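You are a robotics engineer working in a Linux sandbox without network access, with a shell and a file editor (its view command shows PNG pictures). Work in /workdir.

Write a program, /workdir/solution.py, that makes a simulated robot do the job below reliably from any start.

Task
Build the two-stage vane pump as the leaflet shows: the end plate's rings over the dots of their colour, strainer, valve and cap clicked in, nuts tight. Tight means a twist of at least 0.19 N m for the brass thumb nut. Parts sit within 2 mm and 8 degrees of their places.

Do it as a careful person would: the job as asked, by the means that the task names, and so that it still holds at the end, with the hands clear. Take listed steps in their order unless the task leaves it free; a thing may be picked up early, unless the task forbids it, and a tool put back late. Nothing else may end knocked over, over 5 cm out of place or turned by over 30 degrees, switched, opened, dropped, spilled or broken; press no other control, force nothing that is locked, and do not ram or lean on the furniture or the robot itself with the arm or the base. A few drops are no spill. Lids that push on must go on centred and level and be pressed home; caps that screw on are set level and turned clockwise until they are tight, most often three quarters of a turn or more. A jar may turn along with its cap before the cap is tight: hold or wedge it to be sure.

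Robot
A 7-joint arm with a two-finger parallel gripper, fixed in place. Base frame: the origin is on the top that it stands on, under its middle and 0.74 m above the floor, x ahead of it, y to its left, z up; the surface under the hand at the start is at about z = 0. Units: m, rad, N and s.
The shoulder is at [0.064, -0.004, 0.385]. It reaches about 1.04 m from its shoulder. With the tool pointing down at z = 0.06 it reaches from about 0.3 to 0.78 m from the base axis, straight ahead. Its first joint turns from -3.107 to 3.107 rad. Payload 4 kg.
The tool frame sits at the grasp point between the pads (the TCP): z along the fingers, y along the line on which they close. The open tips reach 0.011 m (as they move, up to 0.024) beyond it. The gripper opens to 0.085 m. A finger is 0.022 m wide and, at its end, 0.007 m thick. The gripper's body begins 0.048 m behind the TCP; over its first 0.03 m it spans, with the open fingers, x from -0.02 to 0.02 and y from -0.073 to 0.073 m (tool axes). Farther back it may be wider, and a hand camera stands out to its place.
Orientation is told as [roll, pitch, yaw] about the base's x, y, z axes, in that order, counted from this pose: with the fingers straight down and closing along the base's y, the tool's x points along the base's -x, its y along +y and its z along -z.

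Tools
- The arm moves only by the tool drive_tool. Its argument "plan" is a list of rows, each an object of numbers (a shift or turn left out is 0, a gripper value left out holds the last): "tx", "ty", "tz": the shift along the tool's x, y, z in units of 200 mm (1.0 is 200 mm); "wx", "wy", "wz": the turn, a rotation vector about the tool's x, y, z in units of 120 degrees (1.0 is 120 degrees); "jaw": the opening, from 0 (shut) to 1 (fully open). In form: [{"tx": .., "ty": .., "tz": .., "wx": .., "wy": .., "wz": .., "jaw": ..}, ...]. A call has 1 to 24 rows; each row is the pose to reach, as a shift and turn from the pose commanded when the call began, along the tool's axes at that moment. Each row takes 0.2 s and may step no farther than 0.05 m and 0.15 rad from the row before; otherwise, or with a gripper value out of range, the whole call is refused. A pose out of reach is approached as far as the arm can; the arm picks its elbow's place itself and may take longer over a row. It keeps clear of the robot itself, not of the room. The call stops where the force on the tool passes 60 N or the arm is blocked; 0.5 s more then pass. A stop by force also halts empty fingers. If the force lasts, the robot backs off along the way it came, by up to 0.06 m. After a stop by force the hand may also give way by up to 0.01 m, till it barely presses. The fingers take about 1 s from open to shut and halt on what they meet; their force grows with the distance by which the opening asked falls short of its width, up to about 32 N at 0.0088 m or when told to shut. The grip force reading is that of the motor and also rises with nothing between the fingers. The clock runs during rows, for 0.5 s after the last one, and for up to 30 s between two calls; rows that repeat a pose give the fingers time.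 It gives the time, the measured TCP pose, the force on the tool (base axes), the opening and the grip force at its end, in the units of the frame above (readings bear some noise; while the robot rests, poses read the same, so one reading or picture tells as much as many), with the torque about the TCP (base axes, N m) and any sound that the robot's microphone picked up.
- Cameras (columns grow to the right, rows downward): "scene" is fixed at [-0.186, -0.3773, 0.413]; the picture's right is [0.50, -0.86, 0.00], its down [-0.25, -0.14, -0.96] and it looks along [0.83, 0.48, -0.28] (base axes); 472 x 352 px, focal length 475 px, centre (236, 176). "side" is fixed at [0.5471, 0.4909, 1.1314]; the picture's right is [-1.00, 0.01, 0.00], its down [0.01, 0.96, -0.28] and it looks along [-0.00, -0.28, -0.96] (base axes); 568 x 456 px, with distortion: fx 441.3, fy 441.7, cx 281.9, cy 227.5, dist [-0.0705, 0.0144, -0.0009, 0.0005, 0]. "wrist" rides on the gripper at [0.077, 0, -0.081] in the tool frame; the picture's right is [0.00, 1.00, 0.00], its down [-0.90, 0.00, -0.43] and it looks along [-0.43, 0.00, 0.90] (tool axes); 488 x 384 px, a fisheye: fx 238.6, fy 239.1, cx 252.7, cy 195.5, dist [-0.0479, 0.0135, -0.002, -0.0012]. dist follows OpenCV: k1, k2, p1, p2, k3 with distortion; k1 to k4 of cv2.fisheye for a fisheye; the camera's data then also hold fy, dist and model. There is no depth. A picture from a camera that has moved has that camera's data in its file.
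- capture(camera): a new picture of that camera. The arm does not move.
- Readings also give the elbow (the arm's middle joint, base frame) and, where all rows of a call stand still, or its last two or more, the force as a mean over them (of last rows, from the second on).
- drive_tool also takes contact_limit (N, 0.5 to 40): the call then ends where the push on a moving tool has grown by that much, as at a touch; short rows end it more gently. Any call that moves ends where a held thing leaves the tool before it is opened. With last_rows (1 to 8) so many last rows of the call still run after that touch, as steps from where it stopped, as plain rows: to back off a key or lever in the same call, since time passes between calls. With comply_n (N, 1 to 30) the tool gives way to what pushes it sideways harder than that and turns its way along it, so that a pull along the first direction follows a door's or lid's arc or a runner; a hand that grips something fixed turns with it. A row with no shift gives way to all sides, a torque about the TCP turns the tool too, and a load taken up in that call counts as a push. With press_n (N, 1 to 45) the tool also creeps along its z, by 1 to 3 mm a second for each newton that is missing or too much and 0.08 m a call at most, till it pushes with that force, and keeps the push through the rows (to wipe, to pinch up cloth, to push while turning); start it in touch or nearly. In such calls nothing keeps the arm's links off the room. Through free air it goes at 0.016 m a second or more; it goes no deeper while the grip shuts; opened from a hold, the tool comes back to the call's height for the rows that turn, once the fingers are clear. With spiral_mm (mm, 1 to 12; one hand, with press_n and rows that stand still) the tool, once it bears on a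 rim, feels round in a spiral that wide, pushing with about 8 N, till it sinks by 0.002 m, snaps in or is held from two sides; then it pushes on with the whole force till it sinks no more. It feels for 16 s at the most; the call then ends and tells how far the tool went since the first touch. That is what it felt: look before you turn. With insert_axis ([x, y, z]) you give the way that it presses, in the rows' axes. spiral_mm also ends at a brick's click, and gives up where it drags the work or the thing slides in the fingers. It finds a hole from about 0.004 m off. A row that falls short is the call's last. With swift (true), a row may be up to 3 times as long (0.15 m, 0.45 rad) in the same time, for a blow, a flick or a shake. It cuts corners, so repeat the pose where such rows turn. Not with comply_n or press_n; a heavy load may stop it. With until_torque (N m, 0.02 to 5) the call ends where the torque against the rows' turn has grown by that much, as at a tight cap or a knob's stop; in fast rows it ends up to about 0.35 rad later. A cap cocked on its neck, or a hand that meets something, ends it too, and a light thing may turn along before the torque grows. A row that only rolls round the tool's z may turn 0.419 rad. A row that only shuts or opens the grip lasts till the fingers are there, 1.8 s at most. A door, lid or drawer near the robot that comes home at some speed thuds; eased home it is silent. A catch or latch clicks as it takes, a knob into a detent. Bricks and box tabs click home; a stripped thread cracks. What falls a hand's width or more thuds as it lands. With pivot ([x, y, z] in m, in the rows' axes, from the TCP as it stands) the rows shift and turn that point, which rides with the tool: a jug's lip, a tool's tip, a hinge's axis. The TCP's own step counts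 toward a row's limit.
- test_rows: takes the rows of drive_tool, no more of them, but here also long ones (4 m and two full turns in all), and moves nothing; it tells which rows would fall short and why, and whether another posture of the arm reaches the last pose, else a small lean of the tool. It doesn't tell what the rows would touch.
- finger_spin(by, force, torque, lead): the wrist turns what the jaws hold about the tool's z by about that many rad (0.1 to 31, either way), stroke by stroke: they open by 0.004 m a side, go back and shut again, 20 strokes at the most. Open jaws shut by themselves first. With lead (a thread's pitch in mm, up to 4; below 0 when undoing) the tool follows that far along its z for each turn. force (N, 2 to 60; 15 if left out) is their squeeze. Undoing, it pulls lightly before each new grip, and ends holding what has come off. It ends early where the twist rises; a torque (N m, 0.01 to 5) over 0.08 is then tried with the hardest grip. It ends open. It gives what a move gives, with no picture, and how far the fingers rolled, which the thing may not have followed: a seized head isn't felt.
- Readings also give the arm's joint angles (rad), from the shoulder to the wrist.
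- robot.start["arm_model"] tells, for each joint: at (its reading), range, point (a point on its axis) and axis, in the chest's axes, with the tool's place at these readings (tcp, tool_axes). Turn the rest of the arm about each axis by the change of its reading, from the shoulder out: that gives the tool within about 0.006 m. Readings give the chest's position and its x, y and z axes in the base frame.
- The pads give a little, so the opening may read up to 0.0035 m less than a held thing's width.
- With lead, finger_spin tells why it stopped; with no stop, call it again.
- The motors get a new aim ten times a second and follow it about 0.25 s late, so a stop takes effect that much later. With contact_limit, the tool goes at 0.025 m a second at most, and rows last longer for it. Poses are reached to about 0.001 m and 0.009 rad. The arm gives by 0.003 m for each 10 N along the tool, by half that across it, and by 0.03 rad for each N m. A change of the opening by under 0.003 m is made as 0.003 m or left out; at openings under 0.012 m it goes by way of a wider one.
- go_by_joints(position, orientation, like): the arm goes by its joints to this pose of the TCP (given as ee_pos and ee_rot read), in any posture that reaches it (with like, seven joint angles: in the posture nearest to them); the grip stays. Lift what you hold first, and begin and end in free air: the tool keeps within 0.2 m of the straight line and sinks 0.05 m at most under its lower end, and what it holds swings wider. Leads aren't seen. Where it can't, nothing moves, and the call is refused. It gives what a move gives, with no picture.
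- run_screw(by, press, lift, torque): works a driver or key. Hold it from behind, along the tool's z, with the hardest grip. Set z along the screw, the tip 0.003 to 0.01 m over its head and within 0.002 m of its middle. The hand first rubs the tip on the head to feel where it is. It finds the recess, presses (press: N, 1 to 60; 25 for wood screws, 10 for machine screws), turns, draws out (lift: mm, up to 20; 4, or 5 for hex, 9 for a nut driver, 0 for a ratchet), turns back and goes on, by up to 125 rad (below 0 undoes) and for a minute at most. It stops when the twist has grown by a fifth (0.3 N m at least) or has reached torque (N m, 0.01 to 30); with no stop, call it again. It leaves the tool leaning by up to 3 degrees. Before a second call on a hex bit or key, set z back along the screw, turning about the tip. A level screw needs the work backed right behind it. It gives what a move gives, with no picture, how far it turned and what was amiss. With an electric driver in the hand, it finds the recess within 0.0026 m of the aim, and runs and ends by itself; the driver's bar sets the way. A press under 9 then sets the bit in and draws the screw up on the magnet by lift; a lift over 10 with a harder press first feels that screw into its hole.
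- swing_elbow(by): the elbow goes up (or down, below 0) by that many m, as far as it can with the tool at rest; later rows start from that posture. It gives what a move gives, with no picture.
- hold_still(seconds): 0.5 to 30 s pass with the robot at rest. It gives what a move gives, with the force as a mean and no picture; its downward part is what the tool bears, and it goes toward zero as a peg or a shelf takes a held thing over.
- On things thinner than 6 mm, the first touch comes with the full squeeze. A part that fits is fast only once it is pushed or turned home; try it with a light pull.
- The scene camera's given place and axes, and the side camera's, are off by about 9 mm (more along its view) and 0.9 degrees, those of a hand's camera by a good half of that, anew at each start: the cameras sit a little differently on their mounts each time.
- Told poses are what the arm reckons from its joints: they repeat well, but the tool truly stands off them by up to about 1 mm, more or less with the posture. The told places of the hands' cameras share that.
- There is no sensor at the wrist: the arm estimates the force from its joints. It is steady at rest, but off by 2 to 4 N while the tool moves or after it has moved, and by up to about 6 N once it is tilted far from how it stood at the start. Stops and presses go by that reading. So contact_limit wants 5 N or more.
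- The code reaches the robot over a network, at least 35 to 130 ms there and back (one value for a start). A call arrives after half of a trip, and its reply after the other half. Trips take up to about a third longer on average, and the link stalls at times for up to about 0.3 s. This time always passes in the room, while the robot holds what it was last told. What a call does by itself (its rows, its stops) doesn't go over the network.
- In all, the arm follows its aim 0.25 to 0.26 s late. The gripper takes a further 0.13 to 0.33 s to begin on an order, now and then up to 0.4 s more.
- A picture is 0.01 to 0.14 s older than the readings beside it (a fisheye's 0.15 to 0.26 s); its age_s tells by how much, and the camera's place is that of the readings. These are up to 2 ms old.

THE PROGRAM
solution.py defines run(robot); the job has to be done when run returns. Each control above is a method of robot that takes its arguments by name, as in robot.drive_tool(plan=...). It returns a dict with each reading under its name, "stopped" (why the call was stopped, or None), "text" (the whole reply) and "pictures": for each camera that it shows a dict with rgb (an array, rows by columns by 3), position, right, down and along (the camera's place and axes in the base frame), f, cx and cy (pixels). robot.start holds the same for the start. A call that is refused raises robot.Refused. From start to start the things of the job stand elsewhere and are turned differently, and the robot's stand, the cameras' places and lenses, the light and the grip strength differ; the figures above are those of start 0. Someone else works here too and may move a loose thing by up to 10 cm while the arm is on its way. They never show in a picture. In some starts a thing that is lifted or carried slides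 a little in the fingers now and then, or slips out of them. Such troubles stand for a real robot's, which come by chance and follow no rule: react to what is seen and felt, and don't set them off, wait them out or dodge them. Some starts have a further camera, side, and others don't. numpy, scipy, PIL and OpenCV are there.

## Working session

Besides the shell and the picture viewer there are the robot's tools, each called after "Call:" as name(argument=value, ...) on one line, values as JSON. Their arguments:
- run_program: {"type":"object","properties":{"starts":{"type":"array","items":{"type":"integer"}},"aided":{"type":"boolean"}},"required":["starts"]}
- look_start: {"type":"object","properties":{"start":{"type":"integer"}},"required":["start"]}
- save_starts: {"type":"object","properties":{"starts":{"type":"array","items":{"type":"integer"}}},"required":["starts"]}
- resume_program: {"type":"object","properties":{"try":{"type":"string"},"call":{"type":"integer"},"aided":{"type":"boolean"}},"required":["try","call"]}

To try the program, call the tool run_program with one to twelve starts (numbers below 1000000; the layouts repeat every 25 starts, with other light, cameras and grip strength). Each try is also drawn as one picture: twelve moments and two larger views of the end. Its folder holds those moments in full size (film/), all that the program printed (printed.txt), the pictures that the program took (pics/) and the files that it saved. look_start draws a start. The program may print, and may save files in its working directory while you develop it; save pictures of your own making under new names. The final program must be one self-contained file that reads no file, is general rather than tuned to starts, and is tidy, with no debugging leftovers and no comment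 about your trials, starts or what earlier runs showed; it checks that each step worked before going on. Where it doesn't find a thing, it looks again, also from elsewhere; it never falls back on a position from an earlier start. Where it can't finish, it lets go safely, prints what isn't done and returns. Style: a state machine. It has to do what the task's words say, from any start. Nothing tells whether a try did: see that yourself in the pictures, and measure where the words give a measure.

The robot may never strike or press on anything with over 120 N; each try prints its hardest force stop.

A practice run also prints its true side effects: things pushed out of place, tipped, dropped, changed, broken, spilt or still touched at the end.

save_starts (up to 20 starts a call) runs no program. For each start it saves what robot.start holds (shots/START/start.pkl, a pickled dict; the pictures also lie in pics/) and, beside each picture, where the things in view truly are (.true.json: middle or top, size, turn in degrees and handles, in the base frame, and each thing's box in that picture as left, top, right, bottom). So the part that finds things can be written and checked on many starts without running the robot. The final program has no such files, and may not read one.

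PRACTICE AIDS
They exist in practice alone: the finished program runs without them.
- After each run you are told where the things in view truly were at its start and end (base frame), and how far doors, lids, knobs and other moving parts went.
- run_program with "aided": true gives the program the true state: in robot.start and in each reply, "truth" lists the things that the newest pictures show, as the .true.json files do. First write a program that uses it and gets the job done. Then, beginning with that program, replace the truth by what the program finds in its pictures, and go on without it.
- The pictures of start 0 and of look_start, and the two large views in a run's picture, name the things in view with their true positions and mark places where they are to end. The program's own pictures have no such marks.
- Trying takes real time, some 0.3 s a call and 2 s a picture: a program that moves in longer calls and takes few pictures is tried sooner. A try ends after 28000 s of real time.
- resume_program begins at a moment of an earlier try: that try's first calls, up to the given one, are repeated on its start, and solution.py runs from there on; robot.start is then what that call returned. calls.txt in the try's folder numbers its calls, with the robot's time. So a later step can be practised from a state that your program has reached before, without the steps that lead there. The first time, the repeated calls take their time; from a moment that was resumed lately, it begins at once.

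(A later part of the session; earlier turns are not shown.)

```bash
cd /workdir; cat src/k_job.py
```

```text
# ---------------------------------------------------------------------------------------------
# The job
# ---------------------------------------------------------------------------------------------

HEADROOM = 0.27         # nothing on the bench stands higher than this
MOST_TROUBLES = 6       # at one step
MOST_PLANS = 14         # for one step
FEEL_FORCE = 10         # N, while a part feels for its hole
FEEL_WIDTH = 3 * MM
CLICK_FORCE = 30        # N, in the grip
PUSH_FORCE = 40         # N, with the fingertips
NUT_TORQUE = 0.24       # N m
THREAD_PITCH = 1.0      # mm
SEAT_MERIT = 0.08


@dataclass(eq=False)
class Step:
    """One part of the leaflet.  Heights are those of its underside over the base's, in mm."""
    kind: str
    x: float
    y: float
    seat: float
    entry: float        # where it meets the shaft, the studs or its hole
    deck: float         # the top of the stack under the fingers
    fall: float = 0.0   # it is let go so far over its seat
    yaw: float = 0.0


def leaflet_steps(red=1):
    """The steps in the leaflet's order, for a base whose red dot is on the given side."""
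    shaft, studs = 98, 133
    both = (-1, 1)
    return [
        Step("tall rotor", 0, SHAFT_Y, 38, shaft, 38),
        Step("tall stator", 0, 0, 38, studs, 38),
        *(Step("tall vane", side * VANE_X, SHAFT_Y, 38, 68, 68, fall=15) for side in both),
        Step("middle plate", 0, 0, 68, studs, 68),
        Step("short rotor", 0, SHAFT_Y, 76, shaft, 76),
        Step("short stator", 0, 0, 76, studs, 76),
        *(Step("short vane", side * VANE_X, SHAFT_Y, 76, 94, 94, fall=10) for side in both),
        Step("end plate", 0, 0, 94, studs, 94, yaw=np.pi * (red < 0)),
        Step("cap", 0, 0, 99, 104, 104),
        Step("valve", red * PORT_X, 0, 96, 104, 104),
        Step("strainer", -red * PORT_X, 0, 96, 104, 104),
        *(Step("spacer", side * STUD_X, 0, 104, studs, 104) for side in both),
        *(Step("nut", side * STUD_X, 0, 120, studs, 120) for side in both)]


class Trouble(Exception):
    """Something that the present state can't deal with."""


class Assembler:
    """The state machine: each state is a method that returns the next one."""

    def __init__(self, robot):
        self.robot, self.arm = robot, Arm(robot)
        self.stand = Body("robot stand", np.eye(4))
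        self.base = self.leaflet = None
        self.floor = HEADROOM   # all that isn't known lies below this height
        self.sweep = list(np.array([0, 45, -45, 90, -90, 20, -20, 135, -135]) * DEG)
        self.views = []         # pictures kept for the camera's calibration
        self.surveys = 0
        self.things = []        # what lies on the bench
        self.unchecked = []     # those things of which it isn't known whether they can stay
        self.clutter = []       # points on things that have no model
        self.bumps = []         # grasps of the present step at which the hand met something
        self.built = []         # what sits on the base
        self.steps = leaflet_steps()
        self.troubles = self.plans = 0
        self.part = self.transfer = self.pull = None
        self.hold = None        # the held part's pose in the tool frame
        self.fastened = False   # whether the present part was felt to go home

    def run(self, state=None):
        state = state or self.find_base
        while state:
            self.entering(state)  # dev
            try:
                state = state()
            except Exception as trouble:
                print(f"{state.__name__}: {trouble}")
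                if not isinstance(trouble, (Trouble, self.robot.Refused)): traceback.print_exc(file=LOG)  # dev
                if isinstance(trouble, SystemError): raise  # dev
                self.say('TROUBLE', trouble, self.extra())  # dev
                self.troubles += 1
                state = self.recover if self.troubles <= MOST_TROUBLES + 3 else None
        if self.steps:
            print("Not done:", ", ".join(step.kind for step in self.steps))

    # ----- what is known -----

    def others(self, *without):
        bodies = [self.base, self.leaflet] + self.built + self.things
        return [body for body in bodies if body and body not in without]

    def room(self, *without):
        return Room([self.stand] + self.others(*without), self.floor, self.clutter, self.bumps)

    def seat_of(self, step, rise=0.0):
        return self.base.pose @ level_pose(step.x * MM, step.y * MM, (step.seat + rise) * MM, step.yaw)

    def goal_of(self, step):
        spun = step.kind == "nut"
        return Goal(self.seat_of(step, step.fall), self.floor + step.deck * MM,
                    (step.entry - step.seat - step.fall) * MM, repeat_angle(step.kind),
                    lean=(2 if spun else 32) * DEG, on_pump=True, spun=spun)

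    def far_yaw(self):
        """The direction along the base that points away from the robot."""
        away = bearing(place_of(self.base.pose))
        return away + wrap(yaw_of(self.base.pose) - away, np.pi)

    def holds_part(self):
        return self.hold is not None and abs(self.arm.gap - self.transfer.width + 1 * MM) < 3 * MM

    def is_on_guide(self, part):
        """Whether a part that was on its way in stands over its seat."""
        if not (self.transfer and self.transfer.goal.on_pump) or attitude(part) != STANDING:
            return False
        offset = part.middle - carry(self.transfer.target, part.shape.middle)
        return np.hypot(*offset[:2]) < 3 * MM and offset[2] < self.transfer.goal.stroke

    def tool_at(self, rise):
        """The tool's pose that has the held part so far above its target."""
        return shift(z=rise) @ self.transfer.target @ inverse(self.hold)

    def rise(self):
        """How far the held part is above its target."""
        return (self.arm.tool @ self.hold)[2, 3] - self.transfer.target[2, 3]

    # ----- moving and looking -----

    def travel(self, goal):
        arm = self.arm
        load = None if self.hold is None else Body(self.part.kind, self.hold)
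        room = self.room(self.part) if load else self.room()
        route = find_route(room, arm.aim, arm.joints, goal, arm.gap, load)
        if route is None:
            raise Trouble("there is no free way")
        if not all(arm.go(pose, bool(load)) for pose in route):
            raise Trouble("the arm was stopped on its way")

    def look_at(self, target, distance, yaw, leans=(15, 28, 0, 40, -15, 52, -30)):
        """Views of a point from the first pose that has room: one, or none."""
        room = self.room()
        for angle, lean in itertools.product((0, 30, -30, 70, -70), leans):
            tool = tool_pose((0, 0, 0), yaw + angle * DEG, lean * DEG)
            tool = shift(*(target - carry(tool @ self.arm.camera.mount, distance * UP))) @ tool
            if (tool[2, 3] > 0.09 and room.allows(tool, FULL_GAP, 20 * MM)
                    and strain(joints_for(tool)) < 2.6):
                self.travel(tool)
                return [self.arm.look()]
        return []

    def look_round(self, spot):
        """Close views from three sides of the top of what stands at a spot."""
        points = self.room().points
        top = points[np.linalg.norm((points - spot)[:, :2], axis=1) < 30 * MM, 2].max(initial=0.0)
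        return [view for angle in (-70, 0, 70)
                for view in self.look_at(np.append(spot[:2], top), 0.2, bearing(spot) + angle * DEG)]

    def reach_down(self, tool, beyond=0.0):
        """Lowers the empty hand to a pose, or to a touch at most so far beyond it."""
        arm = self.arm
        if not (arm.settle(shift(z=20 * MM) @ tool, within=0.6 * MM)
                and arm.line(shift(z=-beyond) @ tool, pace=5 * MM, contact_limit=8)):
            self.say('touch', (arm.tool[2, 3] - tool[2, 3]) / MM, arm.force)  # dev
            if arm.tool[2, 3] > tool[2, 3] + 2.5 * MM:
                self.bumps.append(tool)
                raise Trouble("the hand met something")
            arm.lift(1 * MM)

    def lower_to(self, rise, within):
        """Lowers the held part through free air to so far above its target."""
        if not self.arm.settle(self.tool_at(rise), within):
            raise Trouble(f"the {self.part.kind} was stopped on its way down")

    def let_go(self):
        self.arm.grip(self.transfer.width + 8 * MM)
        self.hold = None
        self.arm.lift(self.transfer.goal.stroke + 30 * MM, pace=15 * MM)

    # ----- states that find things -----

    def find_base(self):
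        """Looks for the pump's base, from one place after the other."""
        merit, self.base = locate_base([self.arm.look()], [self.stand])
        self.say('base', merit)  # dev
        if merit > 0.3:
            return self.overlook
        self.base = None
        return self.move_on

    def move_on(self):
        if not self.sweep:
            print("The pump's base is nowhere to be seen.")
            return None
        angle = self.sweep.pop(0)
        self.travel(tool_pose(around_shoulder(angle, 0.42, 0.38), angle))
        return self.find_base

    def overlook(self):
        """Makes sure of the base from high above, and finds the leaflet that stands beside it."""
        middle, views = self.base.middle, []
        place = around_shoulder(bearing(middle) + 0.1 * np.sin(2 * self.troubles),
                                np.clip(outreach(middle), 0.3, 0.52), 0.35)
        for angle in (90, 0, -90):
            self.travel(tool_pose(place, self.far_yaw() + angle * DEG))
            views.append(self.arm.look())
        merit, seen = locate_base(views[1:2], [self.stand])
        if merit < 0.3:
            raise Trouble("what looked like the base isn't it")
        base = max((Body("base", seen.pose @ turn(z=angle)) for angle in (0, np.pi)),
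                   key=lambda base: calibrate(base, views).support)
        fit = calibrate(base, views)
        support, leaflet = locate_leaflet(views, base, [base])
        self.say('overlook', merit, fit.support, support)  # dev
        if min(fit.support, support) < 0.5:
            raise Trouble("the base and its leaflet can't be made out")
        self.base, self.leaflet, self.views, self.floor = base, leaflet, views, 0.0
        return self.read_dots

    def read_dots(self):
        """Looks at the base closely from all sides and reads on which side its red dot is."""
        middle = carry(self.base.pose, 50 * MM * UP)
        for angle, leans in ((-90, (0, -12)), (0, (25, 12)), (0, (0, -12)), (90, (-25, -12)), (90, (0, 12))):
            self.views += self.look_at(middle, 0.24, self.far_yaw() + (angle + 8 * self.troubles) * DEG, leans)
        fit = calibrate(self.base, self.views)
        red = red_side(self.base, DOT_POINTS, self.views[3:])
        self.say('dots', red, fit.support, len(self.views))  # dev
        if not red or fit.support < 0.5:
            raise Trouble("the dots on the base can't be read")
        self.steps = leaflet_steps(red)
        return self.survey

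    def survey(self):
        """Looks over the whole bench, each time from other places, and finds what lies there."""
        columns = (0.36, 0.18, 0.0, -0.2, -0.4)
        spots = np.array([(x, -0.11) for x in columns] + [(x, 0.11) for x in columns[::-1]])
        spots += 0.06 * heading(2.4 * self.surveys) * (self.surveys > 0)
        views = self.look_round(self.part.middle) if self.part else []
        for target in carry(self.base.pose, raised(spots, 0.0)):
            views += self.look_at(target, 0.29, bearing(target))
        if self.views:
            fit = calibrate(self.base, self.views + views)
            self.say('calibrated', fit.values / np.repeat([MM, DEG, MM, DEG], 3), fit.support)  # dev
            self.floor, views, self.views = self.base.pose[2, 3], self.views[3:] + views, []
        self.surveys += 1
        if refine(self.leaflet, views, [self.base], doubt=(5, 5, 0, 0, 0, 2)).support < 0.45:
            self.say('leaflet lost')  # dev
            self.leaflet = locate_leaflet(views, self.base, [self.base])[1]
        fixed = [self.stand, self.leaflet, self.base] + self.built
        step = self.steps[0]
        finder = Finder(views, self.base, fixed, (self.part or step).kind if self.troubles else None)
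        rises = np.arange(0, step.entry - step.seat, 4) if finder.astray == step.kind else ()
        hints = self.things + [Body(step.kind, self.seat_of(step, rise)) for rise in rises]
        self.things = finder.find([step.kind for step in self.steps] + list(FIXTURES), hints)
        known = fixed + self.things
        self.clutter = [points[is_unexplained(points, known)] for points in self.clutter[:1]]
        self.clutter.append(find_clutter(views, self.base, known))
        self.unchecked = [body for body in self.things
                          if body.kind not in (step.kind, *FIXTURES) and self.troubles < 3]
        self.surveyed(views)  # dev
        return self.choose

    # ----- states that move a part -----

    def choose(self):
        """Picks the part for the next step, and the grasp that takes it there or to a free spot."""
        self.plans += 1
        if not self.steps or self.plans > MOST_PLANS:
            return self.retreat
        kind = self.steps[0].kind
        parts = [body for body in self.things if body.kind == kind]
        if not parts:
            raise Trouble(f"the {kind} isn't to be seen")
        parts.sort(key=lambda body: (body is not self.part, apart(body.pose, self.base.pose)))
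        for self.part in filter(self.is_on_guide, parts):
            rise = self.part.middle[2] - carry(self.transfer.target, self.part.shape.middle)[2]
            self.part.pose = shift(z=rise) @ self.transfer.target
            needs_hand = kind in PLUGS | {"nut"} and not self.fastened
            return self.approach if needs_hand or rise > 2 * MM else self.check
        while self.unchecked:
            if self.gets_hemmed_in(self.unchecked[-1]) and self.sets_aside(self.unchecked[-1]):
                return self.approach
            self.unchecked.pop()
        for care, self.part in itertools.product(CARES, parts):
            room = self.room(self.part)
            self.transfer = self.plan(room, self.part, care)
            if self.transfer:
                return self.approach
            for self.pull in itertools.islice(drags(room, self.part, care), 12):
                if self.plan(room, Body(kind, shift(*self.pull.way) @ self.part.pose), care):
                    return self.drag
        return self.make_room

    def make_room(self):
        """Draws a part that can't be grasped nearer, or takes a neighbour out of its way."""
        part = self.part
        for self.pull in drags(self.room(part), part, CARES[0]):
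            return self.drag
        near = sorted(neighbours(part, self.things, 60 * MM), key=lambda body: -overlap(body, part))
        if any(self.sets_aside(body) for body in near if body.kind not in FIXTURES):
            return self.approach
        raise Trouble(f"the {part.kind} can't be grasped")

    def gets_hemmed_in(self, part):
        """Whether the growing stack would leave no room to grasp a part."""
        if part not in self.things or overlap(part, self.base) < -40 * MM:
            return False
        earlier = itertools.takewhile(lambda step: step.kind != part.kind, self.steps)
        stack = [Body(step.kind, self.seat_of(step)) for step in earlier]
        room = Room([self.stand] + self.others(part) + stack, self.floor, self.clutter)
        return not self.plan(room, part, CARES[0])

    def sets_aside(self, part):
        """Plans to take a part to a free spot; returns whether there is a way."""
        room = self.room(part)
        for care in CARES:
            transfer = self.plan_staging(room, part, care)
            if transfer:
                self.part, self.transfer = part, transfer
                return True
        return False

    def plan(self, room, part, care, hops=3):
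        """The first of the transfers that bring a part to its seat, or None."""
        return self.plan_seating(room, part, care) or self.plan_staging(room, part, care, hops)

    def plan_seating(self, room, part, care):
        if attitude(part) != STANDING or is_askew(part):
            return None
        step = next(step for step in self.steps if step.kind == part.kind)
        return plan_transfer(room, part, self.goal_of(step), self.far_yaw(), care)

    def plan_staging(self, room, part, care, hops=3):
        """The first of at most so many transfers that stand a part up on a free spot, or None."""
        for goal in staging_goals(room, part, self.base, hops):
            transfer = plan_transfer(room, part, goal, bearing(place_of(goal.pose)), care)
            if transfer:
                staged = Body(part.kind, transfer.target)
                left = {STANDING: 0, LYING: 1, INVERTED: 2}[attitude(staged)]
                if self.plan_staging(room, staged, care, left) if left else self.plan_seating(room, staged, care):
                    return transfer
        return None

    def make_sure_of_part(self, doubt=(4, 4, 0, 0, 0, 8), rounds=(WIDE, NARROW)):
        """Looks where exactly the part lies; returns whether that is about where it was thought."""
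        part, before, hover = self.part, self.part.pose, self.arm.aim
        views, others = [self.arm.look()], self.others(part)
        if views[0].sees(part.skin, others).mean() < 0.35:
            views += self.look_round(part.middle)
            self.travel(hover)
        fit = refine(part, views, others, doubt, rounds)
        merit = fit.support * likeness(part, views, others)
        self.say('shown %.2f' % views[0].sees(part.skin, others).mean())  # dev
        self.keep(views[0], 'hover', fit, before, merit)  # dev
        if merit < 0.15:
            part.pose = before
            raise Trouble(f"the {part.kind} isn't where it was")
        return np.abs(carry(before, part.shape.skin) - part.skin).max() < 5 * MM

    def drag(self):
        """Hooks the shut fingers into a stator's bore and draws it within reach."""
        arm, part, pull = self.arm, self.part, self.pull

        def hook():
            return shift(*part.middle[:2], part.bottom) @ pull.hook

        self.travel(shift(z=HOVER) @ hook())
        self.make_sure_of_part()
        arm.grip(0.0)
        self.reach_down(hook())
        slack = 7 * MM * pull.way / np.linalg.norm(pull.way)
        arm.line(shift(*pull.way + slack) @ arm.aim, pace=5 * MM, contact_limit=20)
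        self.say('drawn', arm.reply['stopped'], arm.force)  # dev
        arm.line(shift(*-slack) @ arm.aim)
        part.pose = shift(*(place_of(arm.aim) - place_of(hook()))[:2]) @ part.pose
        arm.lift(HOVER)
        arm.grip(FULL_GAP)
        self.make_sure_of_part((6, 6, 0, 0, 0, 15), ((12, 10, 8), WIDE, NARROW))
        return self.choose

    def approach(self):
        """Goes over the part and looks where exactly it lies."""
        transfer = self.transfer
        if not self.is_on_guide(self.part):
            self.part.pose = transfer.source
        self.say('plan', self.part.kind, 'hold', place_of(transfer.hold) / MM, 'up', transfer.hold[:3, 2], transfer.goal.on_pump, round(transfer.opening, 3))  # dev
        self.arm.grip(transfer.opening)
        self.travel(shift(z=HOVER) @ self.part.pose @ inverse(transfer.hold))
        return self.grasp if self.make_sure_of_part() else self.choose

    def grasp(self):
        arm, part, planned = self.arm, self.part, self.transfer.hold
        tool = part.pose @ inverse(planned)
        is_flat = part.skin[:, 2].max() - part.bottom < 6 * MM     # then feel for what it lies on
        self.reach_down(tool, beyond=6 * MM * is_flat)
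        arm.grip(0.0)
        self.hold = moved_to(planned, place_of(inverse(arm.tool) @ part.pose))
        self.hold[1, 3] = planned[1, 3]
        self.hold = squared(part.kind, self.hold)
        self.say('gripped %.1f/%.1f' % (arm.gap / MM, self.transfer.width / MM), arm.reply['finger_force'], place_of(self.hold) / MM, arm.force)  # dev
        if not self.holds_part():
            arm.grip(self.transfer.opening)
            raise Trouble(f"the fingers haven't got the {part.kind}")
        if self.is_on_guide(part) and part.kind not in PLUGS:
            return self.insert
        if not (arm.line(shift(z=10 * MM) @ tool, pace=5 * MM)
                and arm.line(shift(z=HOVER) @ tool, pace=20 * MM)):
            raise Trouble(f"the {part.kind} didn't come up")
        return self.bring

    def bring(self):
        """Carries the part over its goal and looks how it sits in the hand."""
        arm, part, goal = self.arm, self.part, self.transfer.goal
        self.travel(self.tool_at(goal.stroke + 20 * MM))
        view = arm.look()
        if not self.holds_part():
            raise Trouble(f"the {part.kind} has slipped out")
        part.pose = view.tool @ self.hold
        expected = part.pose  # dev
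        fit = refine(part, [view], doubt=(1, 0.5, 1.5, 0.3, 2, 2 if "rotor" in part.kind else 0.3),
                     axes=view.tool)
        self.keep(view, 'hand', fit, expected)  # dev
        self.hold = inverse(view.tool) @ part.pose
        return self.insert if goal.on_pump else self.set_down

    def set_down(self):
        arm = self.arm
        self.lower_to(8 * MM, within=1 * MM)
        arm.line(self.tool_at(-2 * MM), pace=2 * MM, contact_limit=5)
        self.say('set down', self.rise() / MM, arm.force)  # dev
        self.part.pose = self.transfer.target
        self.let_go()
        return self.choose

    def insert(self):
        """Lowers the part into its place; where it catches on a rim, it feels its way in."""
        arm, kind = self.arm, self.part.kind
        arm.heard = ""
        if self.rise() > self.transfer.goal.stroke:
            self.lower_to(self.transfer.goal.stroke + 4 * MM, within=0.3 * MM)
        self.say('settled', self.offset(), arm.force)  # dev
        for _ in range(4):
            arm.line(shift(z=-self.rise() - 1.5 * MM) @ arm.aim, pace=5 * MM, contact_limit=8)
            self.say('down', self.offset(), arm.force, self.extra())  # dev
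            if not self.holds_part():
                raise Trouble(f"the {kind} has slipped out")
            if kind in PLUGS:
                return self.click
            if kind == "nut" and self.rise() < 8 * MM:
                return self.screw
            if self.rise() < 2.5 * MM:
                return self.release
            arm.press(FEEL_FORCE, spiral=FEEL_WIDTH)
            self.say('spiral', self.offset(), arm.force, self.extra())  # dev
        raise Trouble(f"the {kind} doesn't go in")

    def click(self):
        """Presses a plug home; if it stays on the rim, it feels its way in and presses again."""
        arm = self.arm
        for force, spiral in ((CLICK_FORCE, None), (FEEL_FORCE, FEEL_WIDTH), (CLICK_FORCE, None)):
            arm.press(force, self.rise(), spiral)
            self.say('press', self.offset(), arm.pressed['ft_force'], arm.force, arm.heard)  # dev
            if arm.has_heard_snap():
                return self.release
            if not spiral and self.rise() < 3 * MM:
                return self.push_home
        raise Trouble(f"the {self.part.kind} doesn't go in")

    def push_home(self):
        """Lets go of a plug that hasn't snapped in and pushes on its top with the shut fingers."""
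        arm, part = self.arm, self.part
        self.let_go()
        part.pose = self.transfer.target
        arm.grip(0.0)
        tool = tool_pose(carry(part.pose, (part.shape.height + tip_reach(0.0)) * UP), self.far_yaw())
        self.travel(shift(z=20 * MM) @ tool)
        arm.line(shift(z=-3 * MM) @ tool, pace=5 * MM, contact_limit=8)
        self.say('on top', (place_of(arm.tool) - place_of(tool)) / MM, arm.force, self.extra())  # dev
        arm.press(PUSH_FORCE, arm.tool[2, 3] - tool[2, 3])
        self.say('pushed', (place_of(arm.tool) - place_of(tool)) / MM, arm.pressed['ft_force'], arm.heard)  # dev
        arm.lift(40 * MM, pace=10 * MM)
        if not arm.has_heard_snap():
            raise Trouble(f"the {part.kind} doesn't click in")
        self.fastened = True
        return self.check

    def screw(self):
        """Runs a nut down its stud till it twice bears the twist, then gives it the hardest grip."""
        arm, tight = self.arm, 0
        for _ in range(8):
            bore = arm.spin(by=31, force=15, torque=NUT_TORQUE, lead=THREAD_PITCH)
            self.say('spin', round(self.rise() / MM, 1), self.extra())  # dev
            if arm.gap < self.transfer.width / 2:
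                raise Trouble("the fingers have lost the nut")
            tight = tight + 1 if bore else 0
            if tight == 2:
                arm.spin(by=1.5, force=60, torque=2 * NUT_TORQUE)
                self.say('last', round(self.rise() / MM, 1), self.extra())  # dev
                return self.release
        raise Trouble("the nut doesn't get tight")

    def release(self):
        self.fastened = True
        self.let_go()
        return self.check

    def check(self):
        """Looks whether the part sits in its place, and from other sides too if that is unclear."""
        part = self.part
        seat = shift(z=-self.steps[0].fall * MM) @ self.transfer.target
        self.arm.grip(FULL_GAP)
        view = self.arm.look()
        if not self.sits(seat, [view]) and not self.sits(seat, self.look_round(place_of(seat))):
            raise Trouble(f"the {part.kind} isn't in its place")
        self.things.remove(part)
        self.built.append(part)
        self.steps.pop(0)
        self.negative(view)  # dev
        self.part = self.transfer = None
        self.troubles = self.plans = 0
        self.fastened, self.bumps = False, []
        return self.choose

    def sits(self, seat, views):
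        self.part.pose = seat
        seen, others = Body(self.part.kind, seat), self.others(self.part)
        fit = refine(seen, views, others, doubt=(0.5, 0.5, 2, 0, 0, 2))
        merit = fit.support * likeness(seen, views, others)
        self.part.pose = seen.pose; self.keep(views[0], 'seat', fit, seat, merit); self.part.pose = seat  # dev
        return merit > SEAT_MERIT and apart(seen.pose, seat) < 2.5 * MM

    # ----- states that get out of trouble -----

    def recover(self):
        """Frees the hand and goes up, to look afresh or to give up."""
        arm = self.arm
        arm.drive([arm.aim] * 3)
        if self.holds_part() and self.troubles <= MOST_TROUBLES + 1:
            return self.put_away
        if self.hold is not None:
            spot = np.append((arm.tool @ self.hold)[:2, 3], self.floor)
            self.part.pose, self.hold = resting(self.part.kind, self.part.pose, spot), None
            arm.grip(self.transfer.width + 8 * MM)
        arm.lift(max(self.floor + 0.17 - arm.aim[2, 3], 0.01), pace=15 * MM)
        arm.grip(FULL_GAP)
        if self.troubles > MOST_TROUBLES:
            return self.retreat
        if not self.leaflet:
            return self.move_on
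        return self.read_dots if self.views else self.survey

    def put_away(self):
        """Puts the held part down on a free spot, to be grasped anew."""
        arm, part, room = self.arm, self.part, self.room(self.part)
        if apart(arm.tool, self.base.pose) < 0.2:
            arm.lift(max(self.floor + 0.15 - (arm.tool @ self.hold)[2, 3], 0.01), pace=10 * MM)
        for spot, angle in itertools.product(free_spots(room, part, self.base), sorted(wrap(TURNS), key=abs)):
            target = resting(part.kind, turn(z=angle) @ self.transfer.target, spot)
            tool = shift(z=10 * MM) @ target @ inverse(self.hold)
            if CARES[0].suits(tool) and room.has_shaft(tool, (self.transfer.width + 8 * MM,), HOVER, 2 * MM):
                self.transfer.target, self.transfer.goal = target, Goal(target, self.floor)
                return self.bring
        raise Trouble(f"there is no place for the {part.kind}")

    def retreat(self):
        """Takes the hand clear of the pump."""
        if self.leaflet:
            angle = bearing(self.base.middle)
            self.travel(tool_pose(around_shoulder(angle, 0.36, 0.33), angle))
        return None


def run(robot):
    Assembler(robot).run()
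```

```bash
cd /workdir; cat src/a_head.py src/g_arm.py
```

```text
"""Builds the two-stage vane pump with a 7-joint arm and its wrist camera.

Every thing on the bench is modelled as a few rounded blocks.  The models are fitted to the
edges in the wrist pictures to find where things are, and are used again to keep the hand clear
of them.  A state machine (Assembler) takes the parts through the leaflet's steps one by one.
Lengths are in metres, except in the model tables, which are in millimetres.
"""
import contextlib
import heapq
import itertools
from dataclasses import dataclass, field
from functools import cached_property, lru_cache

import cv2
import numpy as np
from scipy import ndimage
from scipy.spatial import cKDTree
from scipy.spatial.transform import Rotation

MM = 0.001
DEG = np.pi / 180
UP = np.array([0.0, 0.0, 1.0])


# ---------------------------------------------------------------------------------------------
# Poses (4 x 4 matrices)
# ---------------------------------------------------------------------------------------------

def shift(x=0.0, y=0.0, z=0.0):
    pose = np.eye(4)
    pose[:3, 3] = x, y, z
    return pose


def turn(x=0.0, y=0.0, z=0.0):
    """The pose that turns by a rotation vector."""
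    pose = np.eye(4)
    pose[:3, :3] = cv2.Rodrigues(np.array([x, y, z], float))[0]
    return pose


def nudge(step):
    """The pose for a shift and a rotation vector, six numbers in all."""
    pose = turn(*step[3:6])
    pose[:3, 3] = step[:3]
    return pose


def level_pose(x, y, z, yaw):
    return shift(x, y, z) @ turn(z=yaw)


def inverse(pose):
    back = np.eye(4)
    back[:3, :3] = pose[:3, :3].T
    back[:3, 3] = -pose[:3, :3].T @ pose[:3, 3]
    return back


def carry(pose, points):
    return points @ pose[:3, :3].T + pose[:3, 3]


def place_of(pose):
    return pose[:3, 3]


def moved_to(pose, place):
    return shift(*(place - place_of(pose))) @ pose


def yaw_of(pose):
    return np.arctan2(pose[1, 0], pose[0, 0])


def turn_of(pose):
    return Rotation.from_matrix(pose[:3, :3]).as_rotvec()


def apart(first, second):
    """The distance between the origins of two poses."""
    return np.linalg.norm(place_of(first) - place_of(second))


def angle_between(first, second):
    return np.arccos(np.clip((np.sum(first[:3, :3] * second[:3, :3]) - 1) / 2, -1, 1))


def wrap(angle, period=2 * np.pi):
    return (angle + period / 2) % period - period / 2


# ---------------------------------------------------------------------------------------------
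# The arm
# ---------------------------------------------------------------------------------------------

SHOULDER = np.array([0.06, 0.0, 0.385])
UPPER_ARM, FOREARM, WRIST_TO_TOOL = 0.4208, 0.3143, 0.3095
JOINT_LOW = np.array([-2.9, -2.1, -3.0, 0.22, -2.9, -1.95, -2.85])
JOINT_HIGH = np.array([2.9, 2.1, 3.0, 2.48, 2.9, 1.95, 2.85])
STIFFNESS = 3.3 / MM    # N/m, against a push from below
SPLAY = 0.65            # such a push also moves the tool outwards: by this times its give and outreach
CARRY_PACE = 11 * MM    # in a row
TOOL_DOWN = turn(y=np.pi)


def tool_pose(place, yaw, lean=0.0):
    """The tool with its camera on the side of the yaw; a lean points the fingers to that side."""
    return shift(*place) @ turn(z=yaw + np.pi) @ turn(y=lean) @ TOOL_DOWN


def bearing(place):
    return np.arctan2(place[1] - SHOULDER[1], place[0] - SHOULDER[0])


def outreach(place):
    return np.hypot(place[0] - SHOULDER[0], place[1] - SHOULDER[1])


def around_shoulder(angle, distance, height):
    return np.append(SHOULDER[:2] + distance * heading(angle), height)


def joints_for(tool):
    """Joint angles that reach a tool pose with the elbow up, or None."""
    wrist = carry(tool, -WRIST_TO_TOOL * UP) - SHOULDER
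    bend = (wrist @ wrist - UPPER_ARM ** 2 - FOREARM ** 2) / (2 * UPPER_ARM * FOREARM)
    if abs(bend) > 1:
        return None
    swing, elbow = np.arctan2(wrist[1], wrist[0]), np.arccos(bend)
    lift = (np.arctan2(np.hypot(*wrist[:2]), wrist[2])
            - np.arctan2(FOREARM * np.sin(elbow), UPPER_ARM + FOREARM * bend))
    rest = inverse(turn(z=swing) @ turn(y=lift + elbow)) @ tool @ turn(z=np.pi)
    roll, pitch = np.arctan2(rest[1, 2], rest[0, 2]), np.arccos(np.clip(rest[2, 2], -1, 1))
    spin = yaw_of(turn(y=-pitch) @ turn(z=-roll) @ rest)
    choices = [np.array([swing, lift, 0, elbow, wrap(flip - roll), side * pitch, wrap(flip - spin)])
               for flip, side in ((0, 1), (np.pi, -1))]
    choices = [q for q in choices if np.all(q > JOINT_LOW) and np.all(q < JOINT_HIGH)]
    return min(choices, key=strain, default=None)


def strain(joints):
    """How far the wrist is twisted from its easiest posture."""
    return abs(joints[4]) + 0.5 * abs(joints[6])


def arm_at(joints):
    """The elbow's place, the wrist's place and the tool's pose at some joint angles."""
    elbow = (shift(*SHOULDER) @ turn(z=joints[0]) @ turn(y=joints[1]) @ turn(z=-joints[2])
             @ shift(z=UPPER_ARM))
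    wrist = elbow @ turn(y=joints[3]) @ turn(z=-joints[4]) @ shift(z=FOREARM)
    tool = wrist @ turn(y=joints[5]) @ turn(z=np.pi - joints[6]) @ shift(z=WRIST_TO_TOOL)
    return place_of(elbow), place_of(wrist), tool


def strays(first, last):
    """Whether the tool swings wide or low while the joints go evenly between two postures."""
    path = np.array([place_of(arm_at(joints)[2]) for joints in np.linspace(first, last, 9)])
    line = np.linspace(path[0], path[-1], 20)
    return cKDTree(line).query(path)[0].max() > 0.15 or path[:, 2].min() < line[:, 2].min() - 0.035


def is_bent(*angles):
    """Whether a joint keeps well to one side of zero."""
    return min(angles) > 0.15 or max(angles) < -0.15


def between(start, end, pace=40 * MM):
    """Poses along the straight line after a start up to an end, at most a pace apart."""
    way, angles = place_of(end) - place_of(start), turn_of(inverse(start) @ end)
    count = int(max(1, np.ceil(np.linalg.norm(way) / pace),
                    np.ceil(np.linalg.norm(angles) / min(0.13, 10 * pace))))
    return [shift(*way * k / count) @ start @ turn(*angles * k / count)
            for k in range(1, count + 1)]


def is_straight(start, end):
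    """Whether a move is better made on a line than by the joints."""
    return apart(start, end) < 0.25 and angle_between(start, end) < 0.12


class Arm:
    """The robot's controls in terms of poses; aim is the pose that it was last told."""

    def __init__(self, robot):
        self.robot, self.heard = robot, ""
        self.note(robot.start)
        self.aim = self.tool
        tool = shift(*robot.start["ee_pos"])
        axes = np.array(robot.start["arm_model"]["tool_axes"]).T
        tool[:3, :3] = Rotation.from_matrix(axes).as_matrix()
        self.camera = Camera(robot.start["pictures"]["wrist"], tool)

    def note(self, reply):
        self.reply = reply
        self.tool = shift(*reply["ee_pos"])
        self.tool[:3, :3] = Rotation.from_euler("xyz", reply["ee_rot"]).as_matrix()
        self.tool = self.tool @ TOOL_DOWN
        self.gap = reply["finger_gap"]
        self.force = np.array(reply["ft_force"])
        self.joints = np.array(reply["joint angles"])
        self.heard += "".join(line for line in reply["text"].splitlines() if "heard" in line)

    def has_heard_snap(self):
        return "snap" in self.heard or "click" in self.heard

    def drive(self, poses, gap=None, **options):
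        """Runs through poses; returns whether it got through without a stop."""
        for first in range(0, len(poses), 24):
            rows = []
            for pose in poses[first:first + 24]:
                step = inverse(self.aim) @ pose
                numbers = np.concatenate([place_of(step) / 0.2, turn_of(step) / (120 * DEG)])
                rows.append(dict(zip(("tx", "ty", "tz", "wx", "wy", "wz"), numbers.tolist())))
                if gap is not None:
                    rows[-1]["jaw"] = float(np.clip(gap / FULL_GAP, 0, 1))
            self.note(self.robot.drive_tool(plan=rows, **options))
            if self.reply["stopped"]:
                self.aim = self.tool
                return False
            self.aim = pose
        return True

    def line(self, pose, pace=40 * MM, gap=None, **options):
        return self.drive(between(self.aim, pose, pace), gap, **options)

    def settle(self, pose, within):
        """Goes gently to a pose and corrects what the joints' friction leaves over, unless it touches."""
        if not self.line(pose, pace=5 * MM, contact_limit=15):
            return False
        for _ in range(4):
            miss = inverse(self.tool) @ pose
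            if (np.linalg.norm((place_of(pose) - place_of(self.tool))[:2]) < within
                    and np.linalg.norm(turn_of(miss)) < 0.008):
                break
            self.line(self.aim @ nudge(0.7 * np.concatenate([place_of(miss), turn_of(miss)])))
        self.aim = pose
        return True

    def lift(self, height, pace=40 * MM):
        """Goes straight up into free air, where the tool stands at its aim again."""
        free = self.line(shift(z=height) @ self.aim, pace)
        if apart(self.aim, self.tool) > 1.5 * MM:
            self.aim = self.tool
        return free

    def press(self, force, sink=0.0, spiral=None):
        """Pushes straight down on what is to sink by so much, and eases off again.

        With a spiral's width, it feels round for a hole.
        """
        place, give = place_of(self.tool), force / STIFFNESS
        slant = 0.0 if spiral else SPLAY * outreach(place) * give / (give + max(sink, 0))
        way = np.append(-slant * heading(bearing(place)), -1)
        axis = way @ self.aim[:3, :3] / np.linalg.norm(way)
        options = dict(spiral_mm=spiral / MM) if spiral else {}
        if self.drive([self.aim] * 5, press_n=force, insert_axis=axis.tolist(), **options):
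            origin = self.tool if spiral else self.aim
            crept = origin[2, 3] - self.tool[2, 3] + max(self.force[2], 0) / STIFFNESS
            self.aim = shift(*crept * way) @ origin
        self.pressed = self.reply  # dev
        self.line(shift(z=1 * MM) @ self.tool)

    def grip(self, gap):
        self.drive([self.aim], gap)

    def spin(self, **options):
        """Turns what the jaws hold; returns whether that ended at the torque asked for."""
        self.note(self.robot.finger_spin(**options))
        self.aim = self.tool
        return "twist" in self.reply["text"]

    def by_joints(self, pose, joints, halvings=3):
        """Swings the joints evenly to a posture, in shorter legs if the whole one is too wide."""
        if not (halvings and strays(self.joints, joints)):
            angles = Rotation.from_matrix((pose @ inverse(TOOL_DOWN))[:3, :3]).as_euler("xyz")
            with contextlib.suppress(self.robot.Refused):
                self.note(self.robot.go_by_joints(position=place_of(pose).tolist(),
                                                  orientation=angles.tolist(), like=joints.tolist()))
                self.aim = self.tool if self.reply["stopped"] else pose
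                return not self.reply["stopped"]
            print('   refused', halvings, self.joints, joints, file=LOG)  # dev
        if not halvings:
            return self.line(pose)
        middle = (self.joints + joints) / 2
        return (self.by_joints(arm_at(middle)[2], middle, halvings - 1)
                and self.by_joints(pose, joints, halvings - 1))

    def glide(self, pose, joints):
        """Takes the tool along the way that it would go by the joints, but at the carrying pace."""
        tools = [arm_at(posture)[2] for posture in np.linspace(self.joints, joints, 200)]
        error, path = place_of(self.aim) - place_of(tools[0]), [self.aim]
        for share, tool in zip(np.linspace(1, 0, len(tools)), tools):
            tool = shift(*share * error) @ tool
            if not share or apart(tool, path[-1]) > CARRY_PACE or angle_between(tool, path[-1]) > 0.07:
                path.append(tool)
        return self.drive(path[1:]) and apart(self.tool, pose) < 5 * MM

    def go(self, pose, loaded):
        """One leg of a route.  A load goes slowly, unless the wrist is too near to being straight."""
        joints = joints_for(pose)
        if is_straight(self.aim, pose):
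            return self.line(pose, CARRY_PACE if loaded else 40 * MM)
        if loaded and abs(self.joints[2]) < 0.2 and is_bent(self.joints[5], joints[5]):
            done = self.glide(pose, joints); print('   glide', done, self.joints - joints, angle_between(self.tool, pose), file=LEGS)  # dev
            return done  # dev
            return self.glide(pose, joints)
        return self.by_joints(pose, joints)

    def look(self):
        self.drive([self.aim] * 2)
        picture = self.robot.capture(camera="wrist")["pictures"]["wrist"]
        return View(self.camera, picture, self.gap)
```

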